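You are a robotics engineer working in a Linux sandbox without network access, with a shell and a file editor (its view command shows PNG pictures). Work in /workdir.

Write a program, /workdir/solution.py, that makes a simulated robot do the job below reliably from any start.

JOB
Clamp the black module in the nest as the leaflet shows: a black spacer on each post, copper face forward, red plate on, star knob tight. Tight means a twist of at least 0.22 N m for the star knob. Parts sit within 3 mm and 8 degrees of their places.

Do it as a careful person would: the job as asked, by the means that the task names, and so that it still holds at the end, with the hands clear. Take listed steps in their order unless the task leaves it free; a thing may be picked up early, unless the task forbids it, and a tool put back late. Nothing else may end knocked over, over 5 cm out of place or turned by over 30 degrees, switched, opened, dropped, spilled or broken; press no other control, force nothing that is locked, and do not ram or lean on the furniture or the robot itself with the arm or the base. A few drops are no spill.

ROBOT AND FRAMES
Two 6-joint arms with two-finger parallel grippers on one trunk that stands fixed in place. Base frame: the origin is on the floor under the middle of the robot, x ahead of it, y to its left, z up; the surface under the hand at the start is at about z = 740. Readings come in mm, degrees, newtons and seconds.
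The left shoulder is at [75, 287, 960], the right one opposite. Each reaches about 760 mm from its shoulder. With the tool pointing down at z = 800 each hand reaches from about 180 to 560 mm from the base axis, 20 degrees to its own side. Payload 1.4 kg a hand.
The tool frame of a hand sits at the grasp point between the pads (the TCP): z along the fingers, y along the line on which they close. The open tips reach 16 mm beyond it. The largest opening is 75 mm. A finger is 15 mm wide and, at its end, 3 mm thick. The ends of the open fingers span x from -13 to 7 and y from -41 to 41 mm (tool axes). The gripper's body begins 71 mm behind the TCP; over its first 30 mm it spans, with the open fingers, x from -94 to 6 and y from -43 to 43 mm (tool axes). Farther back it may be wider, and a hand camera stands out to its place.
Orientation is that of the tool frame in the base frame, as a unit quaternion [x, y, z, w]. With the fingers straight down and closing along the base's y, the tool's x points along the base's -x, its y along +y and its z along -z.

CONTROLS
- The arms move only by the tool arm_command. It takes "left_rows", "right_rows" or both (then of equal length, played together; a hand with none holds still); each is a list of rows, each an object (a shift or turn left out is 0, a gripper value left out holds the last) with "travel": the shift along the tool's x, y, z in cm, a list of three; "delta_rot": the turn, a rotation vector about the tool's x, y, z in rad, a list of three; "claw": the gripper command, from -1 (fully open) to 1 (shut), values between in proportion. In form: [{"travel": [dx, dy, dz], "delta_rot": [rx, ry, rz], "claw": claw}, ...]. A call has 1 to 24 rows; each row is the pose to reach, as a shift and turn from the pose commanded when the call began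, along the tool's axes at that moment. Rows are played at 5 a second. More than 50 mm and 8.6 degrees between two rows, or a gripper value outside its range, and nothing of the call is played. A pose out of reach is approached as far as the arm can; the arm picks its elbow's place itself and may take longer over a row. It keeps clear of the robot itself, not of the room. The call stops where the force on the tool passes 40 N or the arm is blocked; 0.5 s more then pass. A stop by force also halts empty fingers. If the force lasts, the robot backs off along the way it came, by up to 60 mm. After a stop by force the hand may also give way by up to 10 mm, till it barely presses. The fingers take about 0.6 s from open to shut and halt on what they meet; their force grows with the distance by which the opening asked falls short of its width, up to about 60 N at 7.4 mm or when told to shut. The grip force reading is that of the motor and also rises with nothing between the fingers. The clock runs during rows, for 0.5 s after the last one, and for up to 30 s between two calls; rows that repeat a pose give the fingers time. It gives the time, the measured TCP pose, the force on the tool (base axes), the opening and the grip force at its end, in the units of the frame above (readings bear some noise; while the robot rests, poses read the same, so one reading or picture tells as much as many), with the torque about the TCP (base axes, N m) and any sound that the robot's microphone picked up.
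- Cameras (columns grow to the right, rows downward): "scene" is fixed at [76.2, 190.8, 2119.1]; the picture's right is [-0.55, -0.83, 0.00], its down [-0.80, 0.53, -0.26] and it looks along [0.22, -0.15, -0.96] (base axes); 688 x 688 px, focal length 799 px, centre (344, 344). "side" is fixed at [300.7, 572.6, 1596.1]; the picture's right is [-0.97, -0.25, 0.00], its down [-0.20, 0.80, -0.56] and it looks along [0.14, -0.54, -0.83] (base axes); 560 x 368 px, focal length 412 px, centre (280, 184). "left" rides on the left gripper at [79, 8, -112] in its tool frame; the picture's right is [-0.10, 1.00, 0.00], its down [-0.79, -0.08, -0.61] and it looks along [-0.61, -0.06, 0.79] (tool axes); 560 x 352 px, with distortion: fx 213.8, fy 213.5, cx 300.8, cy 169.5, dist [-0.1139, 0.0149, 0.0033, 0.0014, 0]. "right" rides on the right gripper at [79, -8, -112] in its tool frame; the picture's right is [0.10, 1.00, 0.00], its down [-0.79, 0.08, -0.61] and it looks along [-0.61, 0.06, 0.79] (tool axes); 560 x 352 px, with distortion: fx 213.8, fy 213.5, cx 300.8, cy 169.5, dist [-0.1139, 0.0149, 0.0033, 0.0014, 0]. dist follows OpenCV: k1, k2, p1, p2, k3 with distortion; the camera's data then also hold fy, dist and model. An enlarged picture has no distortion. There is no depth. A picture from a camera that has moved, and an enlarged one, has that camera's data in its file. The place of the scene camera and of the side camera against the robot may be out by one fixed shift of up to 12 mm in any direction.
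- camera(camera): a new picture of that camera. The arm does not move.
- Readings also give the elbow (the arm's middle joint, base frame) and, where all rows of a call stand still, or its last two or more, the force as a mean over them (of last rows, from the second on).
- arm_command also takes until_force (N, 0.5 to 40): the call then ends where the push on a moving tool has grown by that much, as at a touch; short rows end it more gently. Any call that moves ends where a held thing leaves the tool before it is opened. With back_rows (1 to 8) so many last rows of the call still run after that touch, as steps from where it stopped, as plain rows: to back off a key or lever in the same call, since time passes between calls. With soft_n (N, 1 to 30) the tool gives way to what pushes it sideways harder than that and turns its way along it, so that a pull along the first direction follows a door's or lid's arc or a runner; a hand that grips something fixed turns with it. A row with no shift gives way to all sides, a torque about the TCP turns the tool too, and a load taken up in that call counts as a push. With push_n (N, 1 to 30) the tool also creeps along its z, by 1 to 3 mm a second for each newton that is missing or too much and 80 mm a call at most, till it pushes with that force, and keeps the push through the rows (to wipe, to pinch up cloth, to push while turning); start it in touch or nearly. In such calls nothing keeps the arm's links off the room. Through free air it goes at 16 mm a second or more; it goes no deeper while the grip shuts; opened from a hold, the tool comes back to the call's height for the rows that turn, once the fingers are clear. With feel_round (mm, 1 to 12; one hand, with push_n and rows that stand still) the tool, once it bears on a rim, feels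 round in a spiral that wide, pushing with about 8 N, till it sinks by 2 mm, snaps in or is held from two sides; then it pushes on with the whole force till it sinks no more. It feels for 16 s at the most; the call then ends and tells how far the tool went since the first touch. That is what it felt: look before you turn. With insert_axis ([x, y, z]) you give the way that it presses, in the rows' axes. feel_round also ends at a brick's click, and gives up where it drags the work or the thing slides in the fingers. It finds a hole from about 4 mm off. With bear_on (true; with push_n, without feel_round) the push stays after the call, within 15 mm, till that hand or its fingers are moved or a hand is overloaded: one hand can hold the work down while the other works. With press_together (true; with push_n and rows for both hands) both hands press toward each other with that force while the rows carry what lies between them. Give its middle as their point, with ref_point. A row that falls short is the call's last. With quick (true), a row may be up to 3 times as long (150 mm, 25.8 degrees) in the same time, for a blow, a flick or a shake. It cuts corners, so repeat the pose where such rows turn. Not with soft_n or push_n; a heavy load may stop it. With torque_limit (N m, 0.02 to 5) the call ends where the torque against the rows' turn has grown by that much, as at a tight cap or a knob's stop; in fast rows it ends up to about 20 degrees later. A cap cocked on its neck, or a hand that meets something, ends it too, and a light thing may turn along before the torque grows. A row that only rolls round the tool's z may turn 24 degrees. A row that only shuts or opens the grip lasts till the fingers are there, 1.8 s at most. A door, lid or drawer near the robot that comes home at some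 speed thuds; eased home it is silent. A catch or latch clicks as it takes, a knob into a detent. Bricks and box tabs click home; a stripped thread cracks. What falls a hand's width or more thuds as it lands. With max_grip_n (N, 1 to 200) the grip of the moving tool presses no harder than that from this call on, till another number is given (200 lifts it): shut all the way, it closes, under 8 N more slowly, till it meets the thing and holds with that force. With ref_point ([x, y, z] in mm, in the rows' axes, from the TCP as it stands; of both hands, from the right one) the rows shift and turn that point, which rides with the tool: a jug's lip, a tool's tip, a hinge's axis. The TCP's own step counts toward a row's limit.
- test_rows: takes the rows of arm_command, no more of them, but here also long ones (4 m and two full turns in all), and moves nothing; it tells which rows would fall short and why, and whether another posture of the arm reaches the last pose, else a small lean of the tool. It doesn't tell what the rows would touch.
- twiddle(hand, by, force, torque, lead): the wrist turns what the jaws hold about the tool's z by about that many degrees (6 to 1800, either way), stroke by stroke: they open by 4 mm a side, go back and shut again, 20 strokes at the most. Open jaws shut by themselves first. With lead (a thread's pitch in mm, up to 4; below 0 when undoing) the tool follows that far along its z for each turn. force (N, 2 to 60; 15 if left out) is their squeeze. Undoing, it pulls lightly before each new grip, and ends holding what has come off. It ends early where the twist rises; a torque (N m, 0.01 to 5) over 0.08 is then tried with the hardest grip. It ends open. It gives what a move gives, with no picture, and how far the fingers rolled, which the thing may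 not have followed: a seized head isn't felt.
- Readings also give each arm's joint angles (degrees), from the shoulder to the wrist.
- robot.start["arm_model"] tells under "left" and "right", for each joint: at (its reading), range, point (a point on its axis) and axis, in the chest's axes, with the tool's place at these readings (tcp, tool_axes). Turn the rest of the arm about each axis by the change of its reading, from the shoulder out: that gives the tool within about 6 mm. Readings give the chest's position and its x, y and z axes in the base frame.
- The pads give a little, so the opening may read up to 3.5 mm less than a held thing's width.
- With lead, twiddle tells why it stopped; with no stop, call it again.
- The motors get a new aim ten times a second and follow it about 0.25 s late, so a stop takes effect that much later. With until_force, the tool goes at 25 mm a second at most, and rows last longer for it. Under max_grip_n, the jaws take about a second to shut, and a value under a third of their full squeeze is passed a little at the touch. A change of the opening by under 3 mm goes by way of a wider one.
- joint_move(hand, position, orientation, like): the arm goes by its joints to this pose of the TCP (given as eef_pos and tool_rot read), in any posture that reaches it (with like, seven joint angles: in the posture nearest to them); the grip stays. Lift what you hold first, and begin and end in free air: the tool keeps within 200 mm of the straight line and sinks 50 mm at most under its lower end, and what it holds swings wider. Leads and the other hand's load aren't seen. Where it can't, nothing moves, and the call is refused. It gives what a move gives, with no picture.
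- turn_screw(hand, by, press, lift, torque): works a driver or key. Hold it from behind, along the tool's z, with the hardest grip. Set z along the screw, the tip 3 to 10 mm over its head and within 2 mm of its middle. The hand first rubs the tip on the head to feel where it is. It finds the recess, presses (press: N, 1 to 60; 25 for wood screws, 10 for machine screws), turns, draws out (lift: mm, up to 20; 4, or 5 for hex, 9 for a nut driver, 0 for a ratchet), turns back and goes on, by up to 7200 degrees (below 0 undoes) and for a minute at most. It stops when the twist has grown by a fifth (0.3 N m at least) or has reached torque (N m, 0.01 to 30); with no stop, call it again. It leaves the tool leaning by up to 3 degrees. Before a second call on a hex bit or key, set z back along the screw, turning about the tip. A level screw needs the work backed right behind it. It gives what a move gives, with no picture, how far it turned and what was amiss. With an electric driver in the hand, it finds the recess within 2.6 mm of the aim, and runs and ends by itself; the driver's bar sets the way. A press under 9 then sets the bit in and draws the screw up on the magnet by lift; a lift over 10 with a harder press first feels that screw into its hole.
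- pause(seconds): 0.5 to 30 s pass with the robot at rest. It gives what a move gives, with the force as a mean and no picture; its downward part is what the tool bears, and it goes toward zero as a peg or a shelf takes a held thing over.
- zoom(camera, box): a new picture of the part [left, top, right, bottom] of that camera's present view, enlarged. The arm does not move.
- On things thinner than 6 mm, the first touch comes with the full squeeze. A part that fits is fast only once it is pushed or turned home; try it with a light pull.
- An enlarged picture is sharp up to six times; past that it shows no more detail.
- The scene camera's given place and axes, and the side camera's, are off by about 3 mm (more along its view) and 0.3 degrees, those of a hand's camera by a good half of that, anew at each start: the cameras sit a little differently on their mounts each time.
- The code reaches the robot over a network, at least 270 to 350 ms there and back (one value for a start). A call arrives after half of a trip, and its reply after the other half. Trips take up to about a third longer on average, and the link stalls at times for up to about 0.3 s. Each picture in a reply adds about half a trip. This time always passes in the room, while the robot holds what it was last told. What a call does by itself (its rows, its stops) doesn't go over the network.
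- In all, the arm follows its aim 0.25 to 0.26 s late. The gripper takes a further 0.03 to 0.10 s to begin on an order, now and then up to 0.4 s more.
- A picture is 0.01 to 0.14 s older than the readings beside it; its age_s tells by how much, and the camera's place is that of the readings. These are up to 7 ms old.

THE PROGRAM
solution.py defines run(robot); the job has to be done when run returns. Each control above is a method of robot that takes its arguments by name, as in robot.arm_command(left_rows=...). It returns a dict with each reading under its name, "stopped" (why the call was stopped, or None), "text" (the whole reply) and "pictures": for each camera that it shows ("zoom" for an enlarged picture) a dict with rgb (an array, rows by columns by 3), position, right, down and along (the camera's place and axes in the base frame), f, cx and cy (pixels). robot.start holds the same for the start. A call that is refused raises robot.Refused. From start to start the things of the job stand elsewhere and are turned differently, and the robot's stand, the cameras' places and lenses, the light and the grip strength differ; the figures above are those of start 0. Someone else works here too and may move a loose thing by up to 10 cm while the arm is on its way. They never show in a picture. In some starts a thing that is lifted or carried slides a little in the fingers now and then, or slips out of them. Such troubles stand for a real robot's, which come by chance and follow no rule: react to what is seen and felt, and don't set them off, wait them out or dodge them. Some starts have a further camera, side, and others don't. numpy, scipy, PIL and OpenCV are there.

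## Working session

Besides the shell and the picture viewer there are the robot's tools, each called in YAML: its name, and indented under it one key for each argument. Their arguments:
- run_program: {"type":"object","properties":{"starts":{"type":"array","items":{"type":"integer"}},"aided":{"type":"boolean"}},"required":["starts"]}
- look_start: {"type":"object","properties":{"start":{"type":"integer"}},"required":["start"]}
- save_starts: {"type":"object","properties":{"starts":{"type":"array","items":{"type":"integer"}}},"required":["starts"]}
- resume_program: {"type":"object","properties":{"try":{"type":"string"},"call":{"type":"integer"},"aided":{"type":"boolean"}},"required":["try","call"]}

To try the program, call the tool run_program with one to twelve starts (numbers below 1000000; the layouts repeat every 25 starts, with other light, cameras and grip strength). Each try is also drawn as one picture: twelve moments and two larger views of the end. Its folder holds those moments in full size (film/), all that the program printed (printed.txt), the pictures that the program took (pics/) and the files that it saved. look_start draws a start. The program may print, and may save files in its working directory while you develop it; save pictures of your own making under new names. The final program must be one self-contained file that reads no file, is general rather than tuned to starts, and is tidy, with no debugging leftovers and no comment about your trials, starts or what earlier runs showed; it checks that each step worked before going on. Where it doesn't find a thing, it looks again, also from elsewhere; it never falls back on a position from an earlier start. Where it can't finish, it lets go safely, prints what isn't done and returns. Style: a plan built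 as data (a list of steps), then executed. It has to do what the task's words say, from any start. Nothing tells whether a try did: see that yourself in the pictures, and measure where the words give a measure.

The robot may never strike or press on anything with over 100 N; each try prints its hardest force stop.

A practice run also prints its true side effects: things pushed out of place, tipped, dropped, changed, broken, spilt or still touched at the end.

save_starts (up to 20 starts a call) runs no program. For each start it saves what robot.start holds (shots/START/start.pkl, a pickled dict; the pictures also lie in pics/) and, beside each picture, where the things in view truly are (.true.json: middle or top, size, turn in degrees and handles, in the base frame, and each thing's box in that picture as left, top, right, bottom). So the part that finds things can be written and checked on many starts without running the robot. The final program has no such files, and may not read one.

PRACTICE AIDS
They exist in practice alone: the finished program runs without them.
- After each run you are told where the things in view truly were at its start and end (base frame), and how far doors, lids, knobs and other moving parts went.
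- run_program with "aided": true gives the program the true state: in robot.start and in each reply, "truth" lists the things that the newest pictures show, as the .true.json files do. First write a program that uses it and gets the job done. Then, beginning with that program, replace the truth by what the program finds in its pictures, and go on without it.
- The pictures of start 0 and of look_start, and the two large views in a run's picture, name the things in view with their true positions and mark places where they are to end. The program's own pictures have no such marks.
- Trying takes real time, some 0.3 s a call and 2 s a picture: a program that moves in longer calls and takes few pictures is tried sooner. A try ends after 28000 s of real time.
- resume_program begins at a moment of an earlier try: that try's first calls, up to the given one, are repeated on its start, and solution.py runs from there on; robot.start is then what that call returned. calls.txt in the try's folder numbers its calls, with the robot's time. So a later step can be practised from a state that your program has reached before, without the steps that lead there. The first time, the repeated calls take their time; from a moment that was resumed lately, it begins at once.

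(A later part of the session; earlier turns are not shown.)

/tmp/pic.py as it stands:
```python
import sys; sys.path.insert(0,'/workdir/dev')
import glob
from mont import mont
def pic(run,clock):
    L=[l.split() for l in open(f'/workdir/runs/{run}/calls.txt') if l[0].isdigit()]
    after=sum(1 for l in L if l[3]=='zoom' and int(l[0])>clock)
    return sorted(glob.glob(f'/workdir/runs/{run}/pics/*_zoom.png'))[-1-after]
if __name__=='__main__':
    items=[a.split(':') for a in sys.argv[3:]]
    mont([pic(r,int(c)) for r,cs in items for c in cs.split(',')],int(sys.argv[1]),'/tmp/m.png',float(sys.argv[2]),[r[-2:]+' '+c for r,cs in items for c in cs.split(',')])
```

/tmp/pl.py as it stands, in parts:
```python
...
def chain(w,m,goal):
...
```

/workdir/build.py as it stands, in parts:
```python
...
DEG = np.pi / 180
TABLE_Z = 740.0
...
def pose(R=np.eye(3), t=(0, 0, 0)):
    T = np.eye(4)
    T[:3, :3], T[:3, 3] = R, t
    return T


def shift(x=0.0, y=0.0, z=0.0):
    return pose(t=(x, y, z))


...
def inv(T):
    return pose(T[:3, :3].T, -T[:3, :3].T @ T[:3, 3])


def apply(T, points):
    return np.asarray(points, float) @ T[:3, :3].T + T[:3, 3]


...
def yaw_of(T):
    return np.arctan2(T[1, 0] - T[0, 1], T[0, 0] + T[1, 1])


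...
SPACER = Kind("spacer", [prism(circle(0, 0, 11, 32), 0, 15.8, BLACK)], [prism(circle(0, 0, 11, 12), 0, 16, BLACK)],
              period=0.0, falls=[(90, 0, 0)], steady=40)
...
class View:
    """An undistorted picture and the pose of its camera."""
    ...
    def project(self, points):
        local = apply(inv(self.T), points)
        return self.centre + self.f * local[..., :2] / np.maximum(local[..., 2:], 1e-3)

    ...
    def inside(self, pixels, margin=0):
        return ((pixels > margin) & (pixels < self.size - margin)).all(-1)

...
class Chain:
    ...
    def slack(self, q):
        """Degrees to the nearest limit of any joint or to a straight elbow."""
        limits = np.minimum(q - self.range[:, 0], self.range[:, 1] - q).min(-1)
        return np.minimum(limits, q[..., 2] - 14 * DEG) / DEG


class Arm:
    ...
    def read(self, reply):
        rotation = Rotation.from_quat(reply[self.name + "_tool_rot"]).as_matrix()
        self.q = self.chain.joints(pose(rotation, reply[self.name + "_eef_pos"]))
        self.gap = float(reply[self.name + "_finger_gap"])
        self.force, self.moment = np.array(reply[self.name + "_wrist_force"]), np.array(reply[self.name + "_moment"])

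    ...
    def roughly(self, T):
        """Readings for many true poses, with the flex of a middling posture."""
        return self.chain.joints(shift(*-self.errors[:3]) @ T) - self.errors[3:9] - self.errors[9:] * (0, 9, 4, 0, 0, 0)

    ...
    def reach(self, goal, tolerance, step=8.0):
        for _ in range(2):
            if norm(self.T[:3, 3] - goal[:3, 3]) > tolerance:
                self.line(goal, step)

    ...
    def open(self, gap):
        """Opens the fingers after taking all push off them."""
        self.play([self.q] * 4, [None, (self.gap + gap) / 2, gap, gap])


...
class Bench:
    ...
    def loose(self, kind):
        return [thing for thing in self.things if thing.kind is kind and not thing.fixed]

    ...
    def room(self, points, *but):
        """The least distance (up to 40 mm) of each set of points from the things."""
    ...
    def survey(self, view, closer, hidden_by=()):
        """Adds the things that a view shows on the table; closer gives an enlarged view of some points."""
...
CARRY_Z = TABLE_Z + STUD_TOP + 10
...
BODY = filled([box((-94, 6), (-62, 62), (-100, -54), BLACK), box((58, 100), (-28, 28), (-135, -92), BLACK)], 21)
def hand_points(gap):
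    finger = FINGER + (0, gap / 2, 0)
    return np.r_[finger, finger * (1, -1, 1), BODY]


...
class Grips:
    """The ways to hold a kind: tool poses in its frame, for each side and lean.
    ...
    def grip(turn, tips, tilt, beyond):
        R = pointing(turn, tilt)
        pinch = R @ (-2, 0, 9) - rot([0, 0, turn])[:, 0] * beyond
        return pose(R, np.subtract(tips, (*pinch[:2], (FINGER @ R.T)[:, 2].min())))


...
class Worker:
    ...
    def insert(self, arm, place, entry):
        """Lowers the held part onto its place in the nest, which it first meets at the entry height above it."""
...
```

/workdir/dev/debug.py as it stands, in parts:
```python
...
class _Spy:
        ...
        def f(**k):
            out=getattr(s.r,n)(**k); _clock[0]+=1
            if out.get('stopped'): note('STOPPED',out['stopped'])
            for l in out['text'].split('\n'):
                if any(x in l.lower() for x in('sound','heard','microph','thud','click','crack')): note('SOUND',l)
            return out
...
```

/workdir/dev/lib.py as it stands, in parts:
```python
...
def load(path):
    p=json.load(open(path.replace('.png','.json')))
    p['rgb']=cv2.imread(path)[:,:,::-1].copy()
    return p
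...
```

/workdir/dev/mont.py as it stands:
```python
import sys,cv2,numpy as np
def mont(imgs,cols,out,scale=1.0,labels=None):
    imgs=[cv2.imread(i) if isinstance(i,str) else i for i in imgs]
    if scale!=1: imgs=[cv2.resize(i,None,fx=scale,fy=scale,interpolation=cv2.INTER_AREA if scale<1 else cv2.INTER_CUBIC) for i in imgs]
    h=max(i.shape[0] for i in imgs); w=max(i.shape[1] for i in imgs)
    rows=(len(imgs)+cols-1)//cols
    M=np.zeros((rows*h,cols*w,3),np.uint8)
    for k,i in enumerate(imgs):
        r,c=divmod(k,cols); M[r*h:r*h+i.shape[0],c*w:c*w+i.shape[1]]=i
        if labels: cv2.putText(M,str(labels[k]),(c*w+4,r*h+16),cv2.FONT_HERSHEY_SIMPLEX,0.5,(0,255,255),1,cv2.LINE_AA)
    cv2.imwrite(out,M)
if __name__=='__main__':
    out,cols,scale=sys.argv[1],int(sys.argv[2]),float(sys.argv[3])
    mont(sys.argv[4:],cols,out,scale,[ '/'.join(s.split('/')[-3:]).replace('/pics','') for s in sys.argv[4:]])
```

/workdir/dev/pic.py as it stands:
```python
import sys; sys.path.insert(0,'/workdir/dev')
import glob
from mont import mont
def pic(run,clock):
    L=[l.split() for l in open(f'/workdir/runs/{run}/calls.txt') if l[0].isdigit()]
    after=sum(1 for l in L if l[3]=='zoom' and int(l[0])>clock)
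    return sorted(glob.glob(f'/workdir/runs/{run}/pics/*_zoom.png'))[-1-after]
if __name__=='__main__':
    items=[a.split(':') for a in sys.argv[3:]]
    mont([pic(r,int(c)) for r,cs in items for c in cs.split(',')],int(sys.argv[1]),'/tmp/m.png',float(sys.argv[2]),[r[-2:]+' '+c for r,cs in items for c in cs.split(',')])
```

run_program:
  starts: [15,16,17,18,19,20,21,22,23,24]

```text
start 15: the program ran to its end; ended at 325 s after 153 calls; force stops 0; side effects: none; picture: runs/037_start15/film.png
truly, at the start (base frame, mm): sample module middle [493.0, 224.0, 761.0], turned 85.0 degrees; clamp plate middle [518.0, -253.0, 750.0], turned 90.0 degrees; nest spacer middle [357.0, 251.0, 748.0], turned -148.0 degrees; nest spacer middle [507.0, 327.0, 748.0], turned -49.0 degrees; nest spacer middle [666.0, 301.0, 748.0], turned 97.0 degrees; nest spacer middle [384.0, 46.0, 748.0], turned 36.0 degrees; star knob middle [353.0, -144.0, 757.0], turned -54.0 degrees
truly, at the end (base frame, mm): sample module middle [493.0, 224.0, 761.0], turned 85.0 degrees; clamp plate middle [518.0, -253.0, 750.0], turned 90.0 degrees; nest spacer middle [532.0, 92.0, 784.0], turned -165.0 degrees; nest spacer middle [474.0, 92.0, 784.0], turned -85.0 degrees; nest spacer middle [666.0, 301.0, 748.0], turned 97.0 degrees; nest spacer middle [532.0, -38.0, 784.0], turned 19.0 degrees; star knob middle [353.0, -144.0, 757.0], turned -54.0 degrees; electronic load middle [433.0, 770.0, 799.0], turned -90.0 degrees; long sleeve middle [513.0, -675.0, 773.0], turned -90.0 degrees
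Trouble (put a spacer on post 4): no grip brings the spacer to its place
Trouble (put a spacer on post 4): no grip brings the spacer to its place
Trouble (put a spacer on post 4): no grip brings the spacer to its place
Trouble (put a spacer on post 4): no grip brings the spacer to its place
Trouble (put a spacer on post 4): no grip brings the spacer to its place
Trouble (put a spacer on post 4): no grip brings the spacer to its place
Not done: put a spacer on post 4; put the module in its pocket, copper face forward; put the red plate on; set the star knob on the stud; tighten the star knob; check the plate and take the hands clear

start 16: the program ran to its end; ended at 744 s after 319 calls; force stops 0; side effects: none; picture: runs/037_start16/film.png
truly, at the start (base frame, mm): sample module middle [318.0, -69.0, 761.0], turned 96.0 degrees; clamp plate middle [378.0, -381.0, 750.0], turned 178.0 degrees; nest spacer middle [359.0, 190.0, 748.0], turned 50.0 degrees; nest spacer middle [305.0, 190.0, 748.0], turned -54.0 degrees; nest spacer middle [290.0, 27.0, 748.0], turned -93.0 degrees; nest spacer middle [325.0, 106.0, 748.0], turned 140.0 degrees; star knob middle [498.0, -254.0, 757.0], turned 85.0 degrees; nest leaflet middle [624.0, 28.0, 873.0], turned -90.0 degrees
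truly, at the end (base frame, mm): sample module middle [435.0, -74.0, 771.0], turned -90.0 degrees; clamp plate middle [453.0, -73.0, 802.0], turned -89.0 degrees; nest spacer middle [424.0, -8.0, 784.0], turned 25.0 degrees; nest spacer middle [424.0, -138.0, 784.0], turned -105.0 degrees; nest spacer middle [482.0, -138.0, 784.0], turned -125.0 degrees; nest spacer middle [482.0, -8.0, 784.0], turned 123.0 degrees; star knob middle [471.0, -73.0, 815.0], turned -11.0 degrees; electronic load middle [383.0, 670.0, 799.0], turned -90.0 degrees; long sleeve middle [398.0, -775.0, 773.0], turned -90.0 degrees
The module is clamped and the knob is tight.

start 17: the program ran to its end; ended at 766 s after 332 calls; force stops 0; side effects: none; picture: runs/037_start17/film.png
truly, at the start (base frame, mm): sample module middle [386.0, 21.0, 761.0], turned 177.0 degrees; clamp plate middle [408.0, -278.0, 750.0], turned -12.0 degrees; nest spacer middle [499.0, 139.0, 748.0], turned 61.0 degrees; nest spacer middle [376.0, 261.0, 748.0], turned -164.0 degrees; nest spacer middle [313.0, 15.0, 748.0], turned 86.0 degrees; nest spacer middle [360.0, 83.0, 748.0], turned -60.0 degrees; star knob middle [538.0, -191.0, 757.0], turned -73.0 degrees; electronic load middle [433.0, 720.0, 799.0], turned -90.0 degrees; long sleeve middle [448.0, -725.0, 773.0], turned -90.0 degrees; long sleeve middle [513.0, -725.0, 773.0], turned -90.0 degrees
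truly, at the end (base frame, mm): sample module middle [485.0, -23.0, 771.0], turned -90.0 degrees; clamp plate middle [503.0, -23.0, 802.0], turned -90.0 degrees; nest spacer middle [532.0, 42.0, 784.0], turned 45.0 degrees; nest spacer middle [474.0, 42.0, 784.0], turned 169.0 degrees; nest spacer middle [474.0, -88.0, 784.0], turned 92.0 degrees; nest spacer middle [532.0, -88.0, 784.0], turned -89.0 degrees; star knob middle [521.0, -23.0, 815.0], turned -91.0 degrees; electronic load middle [433.0, 720.0, 799.0], turned -90.0 degrees; long sleeve middle [448.0, -725.0, 773.0], turned -90.0 degrees
Trouble (put a spacer on post 1): the spacer is not where it was seen
The module is clamped and the knob is tight.

start 18: the program ran to its end; ended at 848 s after 382 calls; force stops 0; side effects: none; picture: runs/037_start18/film.png
truly, at the start (base frame, mm): sample module middle [307.0, 154.0, 761.0], turned 144.0 degrees; clamp plate middle [402.0, -184.0, 750.0], turned 79.0 degrees; nest spacer middle [346.0, 395.0, 748.0], turned -33.0 degrees; nest spacer middle [328.0, 307.0, 748.0], turned -142.0 degrees; nest spacer middle [502.0, 221.0, 748.0], turned 14.0 degrees; nest spacer middle [456.0, 275.0, 748.0], turned -144.0 degrees; star knob middle [296.0, -2.0, 757.0], turned 38.0 degrees; nest leaflet middle [646.0, 82.0, 873.0], turned -91.0 degrees
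truly, at the end (base frame, mm): sample module middle [435.0, 77.0, 771.0], turned -90.0 degrees; clamp plate middle [453.0, 77.0, 802.0], turned -90.0 degrees; nest spacer middle [482.0, 142.0, 784.0], turned -63.0 degrees; nest spacer middle [424.0, 142.0, 784.0], turned -166.0 degrees; nest spacer middle [424.0, 12.0, 784.0], turned -14.0 degrees; nest spacer middle [482.0, 12.0, 784.0], turned -176.0 degrees; star knob middle [471.0, 77.0, 815.0], turned 75.0 degrees; long sleeve middle [398.0, -625.0, 773.0], turned -90.0 degrees; long sleeve middle [463.0, -625.0, 773.0], turned -90.0 degrees; electronic load middle [383.0, 820.0, 799.0], turned -90.0 degrees
The module is clamped and the knob is tight.

start 19: the program ran to its end; ended at 757 s after 340 calls; force stops 0; side effects: none; picture: runs/037_start19/film.png
truly, at the start (base frame, mm): sample module middle [406.0, -255.0, 761.0], turned -167.0 degrees; clamp plate middle [516.0, -308.0, 750.0], turned -93.0 degrees; nest spacer middle [512.0, 263.0, 748.0], turned -165.0 degrees; nest spacer middle [486.0, 176.0, 748.0], turned -2.0 degrees; nest spacer middle [497.0, -195.0, 748.0], turned 93.0 degrees; nest spacer middle [541.0, 61.0, 748.0], turned 159.0 degrees; star knob middle [383.0, -133.0, 757.0], turned -102.0 degrees; electronic load middle [433.0, 670.0, 799.0], turned -90.0 degrees; long sleeve middle [448.0, -775.0, 773.0], turned -90.0 degrees
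truly, at the end (base frame, mm): sample module middle [485.0, -73.0, 771.0], turned -90.0 degrees; clamp plate middle [503.0, -72.0, 802.0], turned -90.0 degrees; nest spacer middle [474.0, -7.0, 784.0], turned 164.0 degrees; nest spacer middle [532.0, -8.0, 784.0], turned -20.0 degrees; nest spacer middle [532.0, -138.0, 784.0], turned -171.0 degrees; nest spacer middle [474.0, -138.0, 784.0], turned 150.0 degrees; star knob middle [521.0, -73.0, 815.0], turned 168.0 degrees; electronic load middle [433.0, 670.0, 799.0], turned -90.0 degrees
The module is clamped and the knob is tight.

start 20: the program ran to its end; ended at 757 s after 351 calls; force stops 0; side effects: none; picture: runs/037_start20/film.png
truly, at the start (base frame, mm): sample module middle [411.0, -27.0, 761.0], turned 120.0 degrees; clamp plate middle [543.0, -307.0, 750.0], turned -40.0 degrees; nest spacer middle [442.0, 172.0, 748.0], turned -25.0 degrees; nest spacer middle [476.0, 12.0, 748.0], turned -46.0 degrees; nest spacer middle [602.0, 116.0, 748.0], turned 96.0 degrees; nest spacer middle [580.0, 174.0, 748.0], turned -121.0 degrees; star knob middle [436.0, -144.0, 757.0], turned -179.0 degrees; electronic load middle [483.0, 620.0, 799.0], turned -90.0 degrees
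truly, at the end (base frame, mm): sample module middle [535.0, -123.0, 771.0], turned -90.0 degrees; clamp plate middle [553.0, -123.0, 802.0], turned -90.0 degrees; nest spacer middle [582.0, -188.0, 784.0], turned -68.0 degrees; nest spacer middle [582.0, -58.0, 784.0], turned -45.0 degrees; nest spacer middle [524.0, -188.0, 784.0], turned 36.0 degrees; nest spacer middle [524.0, -58.0, 784.0], turned -151.0 degrees; star knob middle [571.0, -123.0, 815.0], turned 128.0 degrees; electronic load middle [483.0, 620.0, 799.0], turned -90.0 degrees
The module is clamped and the knob is tight.

start 21: the program ran to its end; ended at 297 s after 154 calls; force stops 0; side effects: none; picture: runs/037_start21/film.png
truly, at the start (base frame, mm): sample module middle [462.0, 16.0, 761.0], turned -128.0 degrees; clamp plate middle [567.0, -289.0, 750.0], turned 147.0 degrees; nest spacer middle [463.0, -72.0, 748.0], turned -168.0 degrees; nest spacer middle [484.0, 104.0, 748.0], turned -14.0 degrees; nest spacer middle [482.0, 359.0, 748.0], turned -147.0 degrees; nest spacer middle [761.0, 186.0, 748.0], turned -46.0 degrees; star knob middle [486.0, -133.0, 757.0], turned 116.0 degrees; electronic load middle [533.0, 720.0, 799.0], turned -90.0 degrees; long sleeve middle [548.0, -725.0, 773.0], turned -90.0 degrees
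truly, at the end (base frame, mm): sample module middle [462.0, 16.0, 761.0], turned -128.0 degrees; clamp plate middle [567.0, -289.0, 750.0], turned 147.0 degrees; nest spacer middle [632.0, -88.0, 784.0], turned -180.0 degrees; nest spacer middle [632.0, 42.0, 784.0], turned -19.0 degrees; nest spacer middle [574.0, 42.0, 784.0], turned 176.0 degrees; nest spacer middle [761.0, 186.0, 748.0], turned -46.0 degrees; star knob middle [486.0, -133.0, 757.0], turned 116.0 degrees
Trouble (put a spacer on post 3): the spacer is not where it was seen
Trouble (put a spacer on post 4): no grip brings the spacer to its place
Trouble (put a spacer on post 4): no grip brings the spacer to its place
Trouble (put a spacer on post 4): no grip brings the spacer to its place
Trouble (put a spacer on post 4): no grip brings the spacer to its place
Trouble (put a spacer on post 4): no grip brings the spacer to its place
Trouble (put a spacer on post 4): no grip brings the spacer to its place
Not done: put a spacer on post 4; put the module in its pocket, copper face forward; put the red plate on; set the star knob on the stud; tighten the star knob; check the plate and take the hands clear

start 22: the program ran to its end; ended at 794 s after 352 calls; force stops 0; side effects: none; picture: runs/037_start22/film.png
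truly, at the start (base frame, mm): sample module middle [338.0, -135.0, 761.0], turned -92.0 degrees; clamp plate middle [445.0, -206.0, 750.0], turned -78.0 degrees; nest spacer middle [546.0, 244.0, 748.0], turned 113.0 degrees; nest spacer middle [378.0, 153.0, 748.0], turned 129.0 degrees; nest spacer middle [527.0, 189.0, 748.0], turned 117.0 degrees; nest spacer middle [466.0, 262.0, 748.0], turned 105.0 degrees; star knob middle [377.0, 58.0, 757.0], turned 84.0 degrees; electronic load middle [433.0, 770.0, 799.0], turned -90.0 degrees; nest leaflet middle [696.0, -85.0, 873.0], turned -92.0 degrees
truly, at the end (base frame, mm): sample module middle [485.0, 27.0, 771.0], turned -91.0 degrees; clamp plate middle [502.0, 28.0, 802.0], turned -90.0 degrees; nest spacer middle [474.0, -38.0, 784.0], turned 80.0 degrees; nest spacer middle [532.0, 93.0, 784.0], turned 126.0 degrees; nest spacer middle [532.0, -38.0, 784.0], turned 101.0 degrees; nest spacer middle [474.0, 92.0, 784.0], turned 88.0 degrees; star knob middle [521.0, 27.0, 815.0], turned 35.0 degrees; electronic load middle [433.0, 770.0, 799.0], turned -90.0 degrees
The module is clamped and the knob is tight.

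start 23: the program ran to its end; ended at 745 s after 322 calls; force stops 0; side effects: none; picture: runs/037_start23/film.png
truly, at the start (base frame, mm): sample module middle [356.0, -311.0, 761.0], turned 81.0 degrees; clamp plate middle [551.0, -396.0, 750.0], turned 92.0 degrees; nest spacer middle [368.0, -22.0, 748.0], turned 80.0 degrees; nest spacer middle [387.0, 76.0, 748.0], turned -121.0 degrees; nest spacer middle [331.0, -130.0, 748.0], turned 0.0 degrees; nest spacer middle [459.0, 235.0, 748.0], turned -32.0 degrees; star knob middle [392.0, -211.0, 757.0], turned 43.0 degrees; electronic load middle [433.0, 670.0, 799.0], turned -90.0 degrees
truly, at the end (base frame, mm): sample module middle [485.0, -73.0, 771.0], turned -90.0 degrees; clamp plate middle [503.0, -73.0, 802.0], turned -90.0 degrees; nest spacer middle [532.0, -8.0, 784.0], turned 68.0 degrees; nest spacer middle [474.0, -8.0, 784.0], turned -123.0 degrees; nest spacer middle [532.0, -138.0, 784.0], turned -16.0 degrees; nest spacer middle [474.0, -138.0, 784.0], turned -66.0 degrees; star knob middle [521.0, -73.0, 815.0], turned -31.0 degrees; electronic load middle [433.0, 670.0, 799.0], turned -90.0 degrees; long sleeve middle [448.0, -775.0, 773.0], turned -90.0 degrees
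The module is clamped and the knob is tight.

start 24: the program ran to its end; ended at 767 s after 340 calls; force stops 0; side effects: none; picture: runs/037_start24/film.png
truly, at the start (base frame, mm): sample module middle [431.0, 44.0, 761.0], turned -22.0 degrees; clamp plate middle [377.0, -297.0, 750.0], turned 115.0 degrees; nest spacer middle [555.0, 72.0, 748.0], turned 107.0 degrees; nest spacer middle [382.0, -44.0, 748.0], turned 114.0 degrees; nest spacer middle [342.0, 7.0, 748.0], turned 8.0 degrees; nest spacer middle [527.0, 167.0, 748.0], turned -147.0 degrees; star knob middle [349.0, -148.0, 757.0], turned -120.0 degrees; nest leaflet middle [691.0, -144.0, 873.0], turned -87.0 degrees
truly, at the end (base frame, mm): sample module middle [484.0, -123.0, 771.0], turned -90.0 degrees; clamp plate middle [502.0, -123.0, 802.0], turned -90.0 degrees; nest spacer middle [474.0, -188.0, 784.0], turned 83.0 degrees; nest spacer middle [532.0, -58.0, 784.0], turned 114.0 degrees; nest spacer middle [532.0, -188.0, 784.0], turned -16.0 degrees; nest spacer middle [474.0, -58.0, 784.0], turned 174.0 degrees; star knob middle [521.0, -123.0, 815.0], turned -173.0 degrees; electronic load middle [433.0, 620.0, 799.0], turned -90.0 degrees
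The module is clamped and the knob is tight.
```

```bash
cd /workdir; ls runs/037_start15 runs/037_start21; ls runs/037_start21/film; diff solution.py /tmp/final_036.py && echo same
```

```text
runs/037_start15:
calls.txt
film
film.png
pics
printed.txt
solution.py

runs/037_start21:
calls.txt
film
film.png
pics
printed.txt
solution.py
00_0s.png
01_19s.png
02_38s.png
03_63s.png
04_82s.png
05_107s.png
06_121s.png
07_147s.png
08_173s.png
09_209s.png
10_253s.png
11_297s.png
same
```

View /workdir/runs/037_start21/film.png

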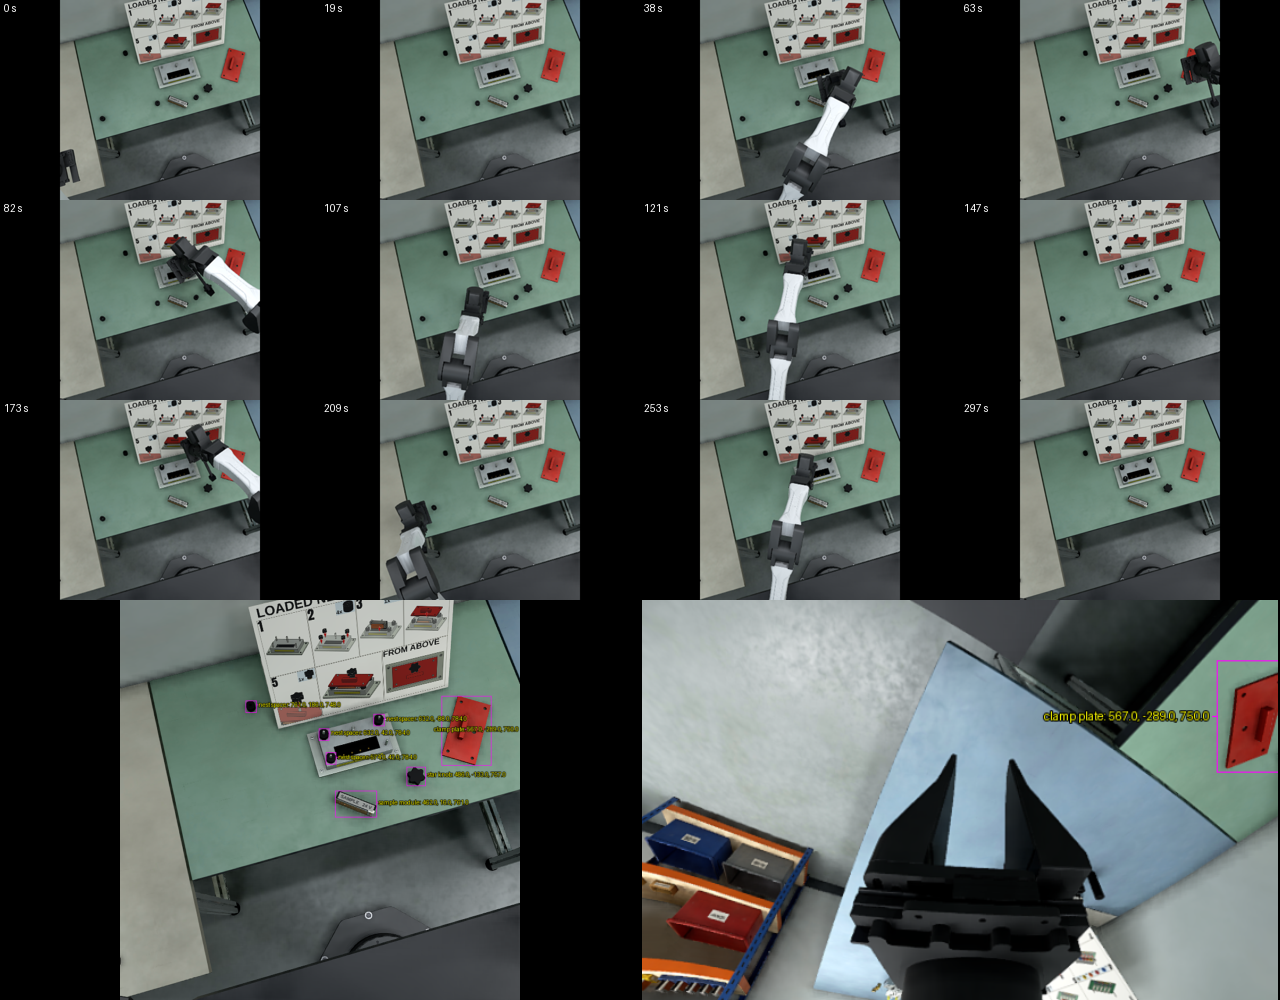

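View /workdir/runs/037_start15/film.png

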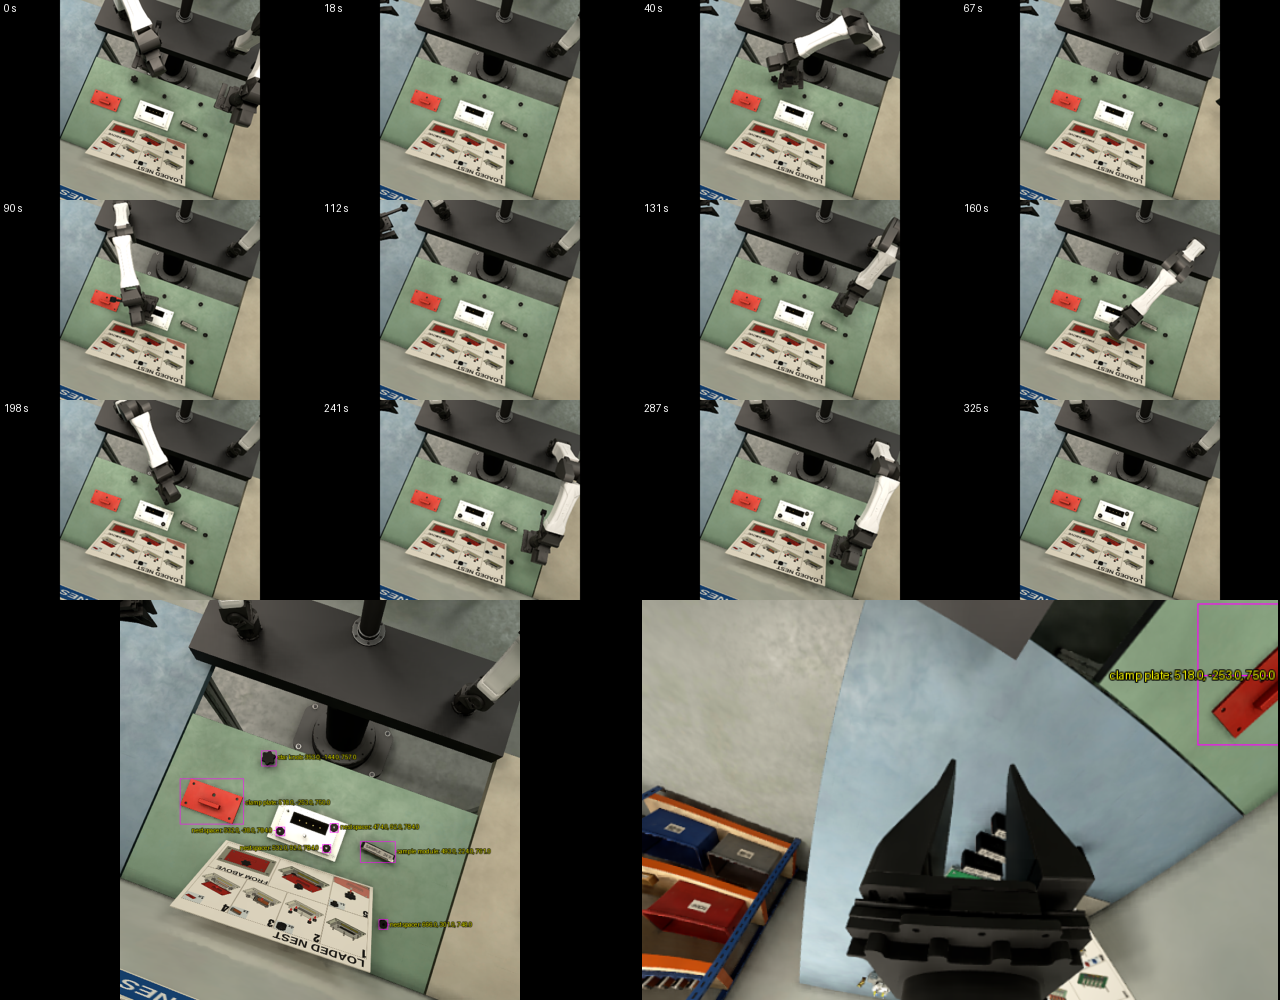

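save_starts:
  starts: [15,16,17,18,19,20,21,22,23,24]

```text
shots/15: start.pkl, pics/000_scene.true.json, pics/000_right.true.json, pics/000_left.true.json, pics/000_side.true.json
shots/16: start.pkl, pics/000_scene.true.json, pics/000_right.true.json, pics/000_left.true.json, pics/000_side.true.json
shots/17: start.pkl, pics/000_scene.true.json, pics/000_right.true.json, pics/000_left.true.json, pics/000_side.true.json
shots/18: start.pkl, pics/000_scene.true.json, pics/000_right.true.json, pics/000_left.true.json, pics/000_side.true.json
shots/19: start.pkl, pics/000_scene.true.json, pics/000_right.true.json, pics/000_left.true.json, pics/000_side.true.json
shots/20: start.pkl, pics/000_scene.true.json, pics/000_right.true.json, pics/000_left.true.json, pics/000_side.true.json
shots/21: start.pkl, pics/000_scene.true.json, pics/000_right.true.json, pics/000_left.true.json, pics/000_side.true.json
shots/22: start.pkl, pics/000_scene.true.json, pics/000_right.true.json, pics/000_left.true.json, pics/000_side.true.json
shots/23: start.pkl, pics/000_scene.true.json, pics/000_right.true.json, pics/000_left.true.json, pics/000_side.true.json
shots/24: start.pkl, pics/000_scene.true.json, pics/000_right.true.json, pics/000_left.true.json, pics/000_side.true.json
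```

```bash
cd /workdir; export OMP_NUM_THREADS=1; python3 - <<'E'
import sys; sys.path.insert(0,'dev')
from mont import mont
import glob
fs=sorted(glob.glob('runs/037_start21/pics/*_zoom.png'))[-4:]+sorted(glob.glob('runs/037_start15/pics/*_zoom.png'))[-4:]
mont(fs,3,'/tmp/m.png',0.85,[f[-27:] for f in fs])
E
cat dev/resurvey.py | head -40; cat dev/regress.py | head -40
```

```text
"""usage: resurvey.py run state clock : replays one survey (the zoom at that clock and the ones after it)"""
exec(open('/workdir/dev/lib.py').read())
import base64,zlib
from pic import pic
os.makedirs('/tmp/rs',exist_ok=True); os.chdir('/tmp/rs'); exec(open('/workdir/dev/debug.py').read()); Fit=_Fit
class R: Refused=Exception; start=None
def replay(run,st,clock,verbose=True):
    w,_=load_state(R,open(f'/workdir/runs/{run}/state{st}.b64').read())
    L={int(l.split()[0]):l for l in open(f'/workdir/runs/{run}/calls.txt') if l[0].isdigit()}
    while L[clock].split()[3]!='zoom': clock+=1
    p0=np.array(load(pic(run,clock))['position']); G=View(load(pic(run,clock))).given; arm=None if p0[2]>1400 else min(w.arms,key=lambda a:norm(between(a.chain.tool(a.chain.joints(G@inv(a.given_mount)))@a.given_mount,G))+1e3*(a.chain.slack(a.chain.joints(G@inv(a.given_mount)))<0)+(a is not w.busy)*.5); cam=arm.name if arm else 'scene'
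    def view(c):
        v=View(load(pic(run,c)))
        if arm: arm.q=arm.chain.joints(v.given@inv(arm.given_mount)); v.T=arm.T@arm.mount
        return v
    whole=view(clock); zooms=[]
    while L.get(clock+1+len(zooms),'0 0 0 0').split()[3]=='zoom': zooms.append(view(clock+1+len(zooms)))
    def closer(points):
        ok=[z for z in zooms if z.inside(z.project(points),-3).mean()>.97]
        return max(ok,key=lambda z:z.f) if ok else whole
    ims=[]; b=w.bench; loc=b.locate
    def locate(view,kind,guess,*a,**k):
        t0=time.time(); fit,ag=loc(view,kind,guess,*a,**k)
        if verbose: print('  ',kind.name,guess[:2,3].round(),'->',fit.T[:3,3].round(),fit.T[2,:3].round(1),f'share {fit.share:.2f} n {fit.count} agrees {ag:.2f} {time.time()-t0:.1f}s')
        if fit.count: ims.append(cv2.resize(draw(view,[fit],k=1),None,fx=420/view.size[0],fy=420/view.size[0],interpolation=cv2.INTER_AREA))
        return fit,ag
    b.locate=locate
    before=list(b.things); t0=time.time()
    b.survey(whole,closer,[(fingers(60,UNKNOWN,6.0),arm.T)] if arm else ())
    print(run,cam,clock,len(zooms),f'{time.time()-t0:.0f}s',[(t.kind.name,t.T[:3,3].round().tolist(),t.T[2,:3].round(2).tolist()) for t in b.things if t not in before],'missing',[k.name for k in b.missing()])
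    if ims: mont(ims[:16],4,'/tmp/m.png')
if __name__=='__main__':
    for c in sys.argv[3:]: replay(sys.argv[1],int(sys.argv[2]),int(c))
"""replays the first scene survey of recorded runs and compares with the saved truth of the layout"""
exec(open('/workdir/dev/lib.py').read())
NAMES={'sample module':'module','clamp plate':'plate','nest spacer':'spacer','star knob':'knob'}
runs=sorted(sum([glob.glob(f'/workdir/runs/{p}*') for p in sys.argv[2:]],[]))[int(sys.argv[1])::2]
for run in runs:
    P=[]
    for p in sorted(glob.glob(run+'/pics/*_zoom.png')):
        d=load(p)
        if d['position'][2]<1400:
            if P: break
            continue
        P.append(View(d))
    if not P: print(run,'no pics'); continue
    def closer(points):
        ok=[z for z in P if z.inside(z.project(points),-25).all()]
        return max(ok,key=lambda z:z.f) if ok else P[0]
    b=Bench(); t0=time.time(); b.survey(P[0],closer)
    lay=int(run.split('start')[1])%25; truth={}
    for f in glob.glob(f'/workdir/shots/{lay}/pics/*.true.json'):
        for t in json.load(open(f))['things']:
            if t['name'] in NAMES: truth[tuple(t['centre'])]=t
    out=[]; used=set()
    for t in b.things[2:]:
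        d,c=min((np.hypot(*(t.T[:2,3]-c[:2])),c) for c in map(np.array,truth) if NAMES[truth[tuple(c)]['name']]==t.kind.name) if any(NAMES[x['name']]==t.kind.name for x in truth.values()) else (99,None)
        if d>22: out.append(f'FALSE? {t.kind.name}{t.T[:3,3].round()}')
        elif t.kind in(MODULE,PLATE) and abs(wrap(yaw_of(t.T)-truth[tuple(c)]['yaw']*DEG))>.2: out.append(f'TURNED {t.kind.name}')
    print(run[-11:],f'{time.time()-t0:.0f}s','missing',[k.name for k in b.missing()],*out,flush=True)
```

View /tmp/m.png

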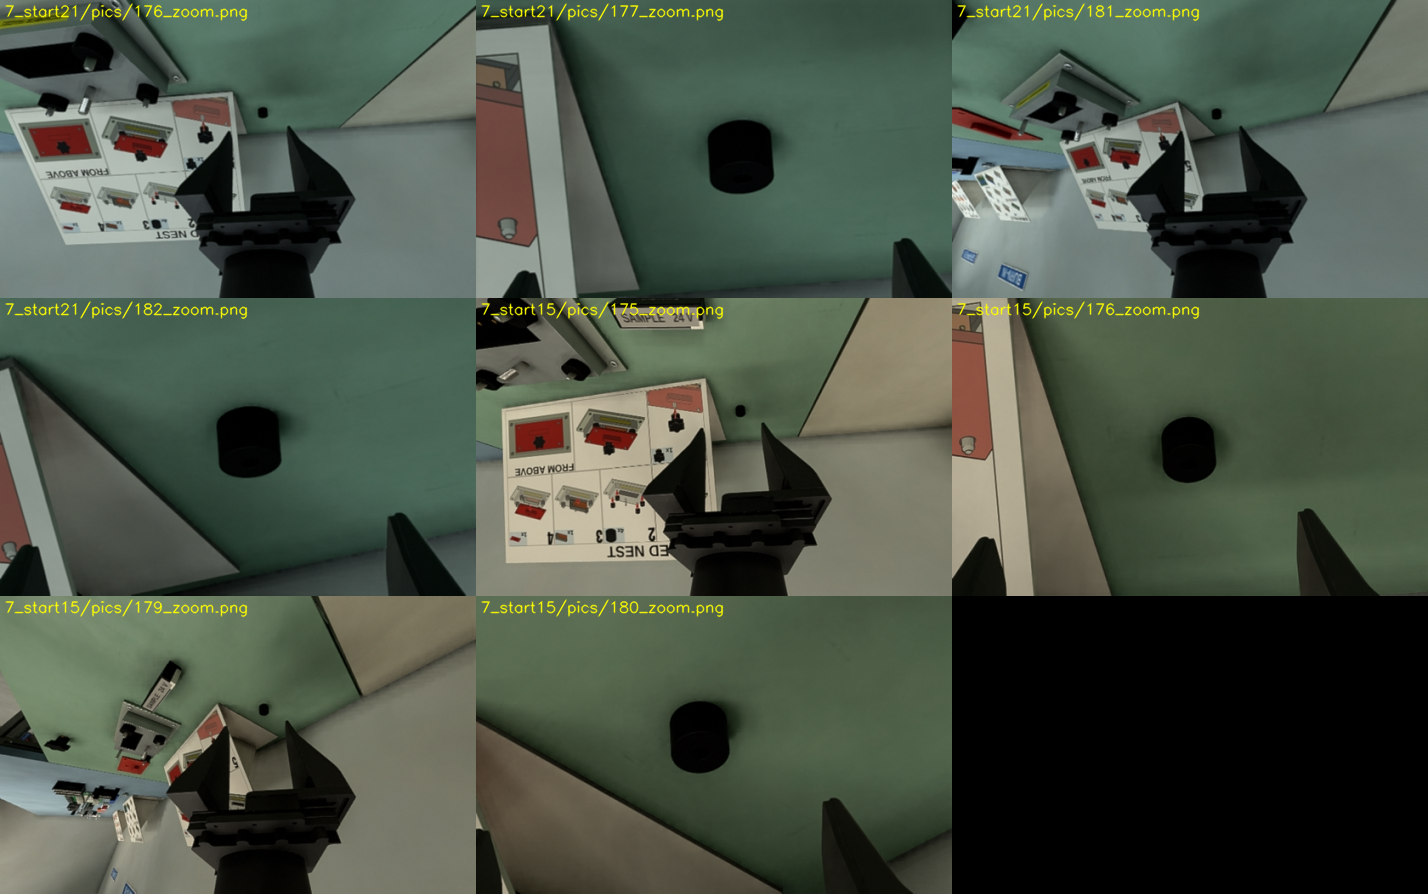

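```bash
cd /workdir; export OMP_NUM_THREADS=1; cat > dev/reach.py <<'E'
exec(open('/workdir/dev/lib.py').read())
def note(*a): pass
class R: Refused=Exception
def world(run):
    lay=int(run.split('start')[1])%25
    r=R(); r.start=pickle.load(open(f'/workdir/shots/{lay}/start.pkl','rb'))
    w=Worker(r); P=[]
    for p in sorted(glob.glob(f'/workdir/runs/{run}/pics/*_zoom.png')):
        d=load(p)
        if d['position'][2]<1400:
            if P: break
            continue
        P.append(View(d))
    def closer(points):
        ok=[z for z in P if z.inside(z.project(points),-25).all()]
        return max(ok,key=lambda z:z.f) if ok else P[0]
    w.bench.survey(P[0],closer); return w
if __name__=='__main__':
  for run in ('037_start15','037_start21','035_start138'):
    try: w=world(run if run!='035_start138' else '029_start113')
    except Exception as e: print(e); continue
    b=w.bench; print(run,[(t.kind.name,t.T[:2,3].round().tolist(),round(yaw_of(t.T)/DEG)) for t in b.things])
    th=max(b.loose(SPACER),key=lambda t:t.T[0,3]); arm=w.arms[0]; print(arm.chain.base,arm.chain.links,arm.chain.offset,arm.chain.wrist,arm.chain.range/DEG)
    print('leaflet frame',apply(inv(b.leaflet.T),th.T[:3,3]))
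    for tilt in (0,20,27,33,38,45,52,60,68):
        row=[]
        for turn in range(-60,61,15):
            T=pose(t=th.T[:3,3])@Grips.grip(turn*DEG,(0,0,3.5),tilt*DEG,0)
            above=shift(z=CARRY_Z-TABLE_Z)@T
            sl=min(arm.chain.slack(arm.roughly(T)),arm.chain.slack(arm.roughly(above)))
            pts=apply(T,hand_points(33)); room=b.room(np.r_[pts,pts+(0,0,25)],th); body=apply(T,BODY)[:,2].min()-TABLE_Z
            row.append(f'{sl:4.0f}/{room:3.0f}')
        print(tilt,f'body {body:.0f}',*row)
E
python3 dev/reach.py; python3 - <<'E'
import json,glob
for s in range(15,25):
    seen={}
    for f in glob.glob(f'/workdir/shots/{s}/pics/*.true.json'):
        for x in json.load(open(f))['things']:
            if 'leaflet' in x['name']: seen=x
    print(s,seen)
E
```

```text
037_start15 [('nest', [491.0, 24.0], -90), ('leaflet', [584.0, 64.0], -88), ('plate', [507.0, -255.0], 90), ('module', [482.0, 222.0], 85), ('knob', [340.0, -148.0], -113), ('spacer', [496.0, 326.0], -83), ('spacer', [344.0, 250.0], -43), ('spacer', [371.0, 44.0], -179)]
[ 60.  300.1 960. ] [264.04 252.17  73.91] 20.015919999999998 [ -44.03    0.   -166.29] [[-173.    148.  ]
 [ -87.98  118.02]
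 [ -11.77  161.23]
 [ -74.26  101.74]
 [ -88.     88.  ]
 [-118.    118.  ]]
leaflet frame [-265.06  -79.73    0.  ]
0 body 74   25/  9   23/ 14   21/ 20   20/ 25   20/ 23   20/ 19   21/ 25   22/ 30   24/ 36
20 body 69   39/ 25   45/ 26   50/ 26   53/ 25   55/ 21   54/ 17   52/ 16   48/ 17   42/ 22
27 body 57   43/ 30   52/ 30   60/ 29   64/ 27   65/ 21   66/ 15   62/ 13   56/ 13   48/ 17
33 body 42   47/ 32   59/ 32   63/ 31   59/ 29   58/ 20   58/ 14   61/ 10   63/ 10   53/ 13
38 body 30   49/ 34   57/ 34   58/ 33   54/ 29   52/ 20   53/ 12   56/  8   60/  8   54/ 11
45 body 13   45/ 38   51/ 35   52/ 34   47/ 25   45/ 24   46/  7   50/  6   55/  5   47/  8
52 body -5   38/ 40   44/ 39   47/ 35   42/ 30   39/ 21   40/  3   44/  3   49/  2   40/  3
60 body -25   29/ 40   37/ 40   43/ 37   31/ 31   26/ 25   28/ -4   37/ -6   42/ -5   32/ -1
68 body -44   21/ 40   30/ 40   27/ 39   13/ 33    8/ 25   10/ -5   20/ -6   36/ -8   24/ -8
037_start21 [('nest', [597.0, -34.0], -90), ('leaflet', [681.0, -83.0], -91), ('plate', [559.0, -300.0], 147), ('module', [454.0, 7.0], -128), ('knob', [478.0, -143.0], -64), ('spacer', [476.0, 351.0], -134), ('spacer', [455.0, -82.0], -48), ('spacer', [477.0, 95.0], -11), ('spacer', [755.0, 176.0], -90)]
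[ 60.1 299.9 959.8] [264.03 252.21  74.  ] 19.98359999999999 [ -43.98    0.03 -166.34] [[-172.99  148.01]
 [ -88.    118.  ]
 [ -11.77  161.23]
 [ -74.24  101.76]
 [ -88.     88.  ]
 [-117.99  118.01]]
leaflet frame [-260.11   69.6     0.  ]
0 body 74  -15/-26  -15/-25  -15/-24  -15/-23  -15/-12  -15/-12  -15/ -7  -15/  1  -15/ -7
20 body 69  -15/-15  -15/-25  -15/-25  -15/-23  -15/-12  -15/-18  -15/-18  -15/-23  -15/-19
27 body 57  -15/ -4  -15/-14  -15/-15  -15/-21  -15/-12  -15/-17  -15/-21  -15/-25  -15/-26
33 body 42  -15/  5  -15/ -5  -15/ -8  -15/-18  -15/-12  -15/-15  -15/-22  -15/-26  -15/-25
38 body 30  -15/ 12  -15/  3  -15/ -3  -15/-10  -15/-12  -15/-13  -15/-24  -15/-25  -15/-26
45 body 13  -15/ 22  -15/ 13  -15/  4  -15/  3  -15/-11  -15/-16  -15/-25  -15/-26  -15/-26
52 body -5  -15/ 29  -15/ 23  -15/ 14  -15/  7  -15/ -1  -15/-16  -15/-25  -15/-25  -15/-26
60 body -25  -15/ 34  -15/ 31   10/ 22   19/ 14   18/  4    2/-11  -15/-25  -15/-27  -15/-26
68 body -44  -15/ 34    2/ 31   23/ 26   30/ 18   29/  5   19/-12  -15/-25  -15/-27  -15/-26
035_start138 [('nest', [449.0, 31.0], -90), ('leaflet', [528.0, 41.0], -92), ('plate', [533.0, -277.0], 76), ('module', [324.0, -56.0], -132), ('knob', [426.0, -206.0], -125), ('spacer', [595.0, 300.0], -129), ('spacer', [343.0, 219.0], -122), ('spacer', [351.0, 157.0], -126), ('spacer', [302.0, 57.0], -129)]
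[ 60. 300. 960.] [263.99 252.29  74.  ] 20.039760000000005 [ -44.04   -0.06 -166.33] [[-173.    148.  ]
 [ -88.01  117.99]
 [ -11.76  161.24]
 [ -74.23  101.77]
 [ -88.     88.  ]
 [-118.    118.  ]]
leaflet frame [-260.63   58.07    0.  ]
0 body 74  -15/-26  -15/-26  -15/-24  -15/-22  -15/-12  -15/-11  -15/ -6  -15/  2  -15/  2
20 body 69    5/ -7   15/-16   21/-19   24/-23   25/-11   24/-12   21/-17   15/-21    4/-18
27 body 57   18/  2   30/ -5   37/-12   40/-20   42/-11   40/-12   36/-21   29/-19   18/-25
33 body 42   26/  9   39/  2   47/ -7   52/-10   53/-11   52/-11   47/-22   39/-22   26/-26
38 body 30   32/ 15   46/  9   55/  0   60/ -0   61/-11   60/-13   55/-20   46/-25   32/-27
45 body 13   39/ 24   54/ 17   64/ 11   69/  4   71/ -1   69/-12   63/-19   54/-26   39/-27
52 body -5   40/ 32   48/ 25   59/ 17   62/ 12   59/  6   62/ -7   59/-19   48/-26   40/-26
60 body -25   32/ 34   42/ 31   55/ 25   46/ 18   43/ 10   46/ -2   55/-19   42/-26   32/-26
68 body -44   24/ 34   36/ 31   39/ 30   30/ 21   27/ 12   30/ -2   39/-21   36/-25   24/-27
15 {}
16 {'name': 'nest leaflet', 'centre': [624.0, 28.0, 873.0], 'size': [420.0, 193.0, 265.0], 'yaw': -90.0, 'tilt': 0, 'foot_top_z': [740.0, 1005.0], 'box': [152, 175, 370, 345]}
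17 {}
18 {'name': 'nest leaflet', 'centre': [646.0, 82.0, 873.0], 'size': [420.0, 193.0, 265.0], 'yaw': -91.0, 'tilt': 0, 'foot_top_z': [740.0, 1005.0], 'box': [114, 182, 302, 332]}
19 {}
20 {}
21 {}
22 {'name': 'nest leaflet', 'centre': [696.0, -85.0, 873.0], 'size': [420.0, 193.0, 265.0], 'yaw': -92.0, 'tilt': 0, 'foot_top_z': [740.0, 1005.0], 'box': [43, 218, 186, 355]}
23 {}
24 {'name': 'nest leaflet', 'centre': [691.0, -144.0, 873.0], 'size': [420.0, 193.0, 265.0], 'yaw': -87.0, 'tilt': 0, 'foot_top_z': [740.0, 1005.0], 'box': [109, 197, 299, 360]}
```

```bash
cd /workdir; export OMP_NUM_THREADS=1; cat > dev/reach2.py <<'E'
exec(open('/workdir/dev/reach.py').read().split("if __name__")[0])
w=world('037_start21'); arm=w.arms[0]; b=w.bench
Rs=Rotation.random(400000,random_state=1).as_matrix(); Rs=Rs[Rs[:,2,2]<0.0]
psi=np.degrees(np.arcsin(np.abs(Rs[:,2,1])))
F=hand_points(30)[:-len(BODY)]
low=(Rs[:,2,:]@F.T).min(1); pinch=Rs@np.array([-2,0,9.]); body=(Rs[:,2,:]@BODY.T).min(1)-low+2
def Ts(x,y):
    T=np.tile(np.eye(4),(len(Rs),1,1)); T[:,:3,:3]=Rs; T[:,0,3]=x-pinch[:,0]; T[:,1,3]=y-pinch[:,1]; T[:,2,3]=TABLE_Z+2-low; return T
far=np.zeros(len(Rs))
for x in range(640,830,5):
    far[arm.chain.slack(arm.roughly(Ts(x,300)))>0]=x-60
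for p in (5,15,20,25,30,35,40,45,50,60,90):
    ok=(psi<p)&(body>10); i=np.flatnonzero(ok)[far[ok].argmax()]
    q=arm.roughly(Ts(far[i]+60,300)[i]); print(p,far[i],'psi',psi[i].round(),'z',Rs[i,:,2],'x',Rs[i,:,0],'q',(q/DEG).round(),'body',body[i].round())
E
python3 dev/reach2.py
```

```text
5 675.0 psi 0.0 z [ 0.7  -0.14 -0.7 ] x [-0.69  0.15 -0.71] q [ 2. 81. 18. 35.  9. 10.] body 10.0
15 680.0 psi 11.0 z [ 0.69  0.18 -0.7 ] x [-0.58 -0.43 -0.69] q [ -1.  82.  15.  38. -12. -27.] body 10.0
20 685.0 psi 20.0 z [ 0.69  0.23 -0.68] x [-0.43 -0.63 -0.65] q [ -1.  80.  19.  34. -15. -41.] body 10.0
25 695.0 psi 25.0 z [ 0.74  0.07 -0.67] x [-0.49 -0.62 -0.61] q [  1.  83.  15.  33.  -3. -37.] body 12.0
30 700.0 psi 27.0 z [ 0.74 -0.13 -0.66] x [-0.41  0.69 -0.6 ] q [-1. 83. 14. 32.  7. 43.] body 11.0
35 710.0 psi 34.0 z [ 0.75 -0.22 -0.62] x [-0.23  0.8  -0.55] q [ 0. 84. 16. 29. 13. 55.] body 11.0
40 715.0 psi 39.0 z [ 0.78  0.17 -0.6 ] x [-0.19 -0.85 -0.49] q [  1.  82.  20.  23.  -9. -59.] body 13.0
45 725.0 psi 44.0 z [ 0.81  0.09 -0.57] x [-0.2  -0.88 -0.43] q [  2.  86.  14.  23.  -4. -61.] body 11.0
50 725.0 psi 44.0 z [ 0.81  0.09 -0.57] x [-0.2  -0.88 -0.43] q [  2.  86.  14.  23.  -4. -61.] body 11.0
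60 730.0 psi 52.0 z [ 0.76  0.21 -0.62] x [ 0.25 -0.97 -0.03] q [  0.  86.  16.  26. -12. -98.] body 10.0
90 730.0 psi 52.0 z [ 0.76  0.21 -0.62] x [ 0.25 -0.97 -0.03] q [  0.  86.  16.  26. -12. -98.] body 10.0
```

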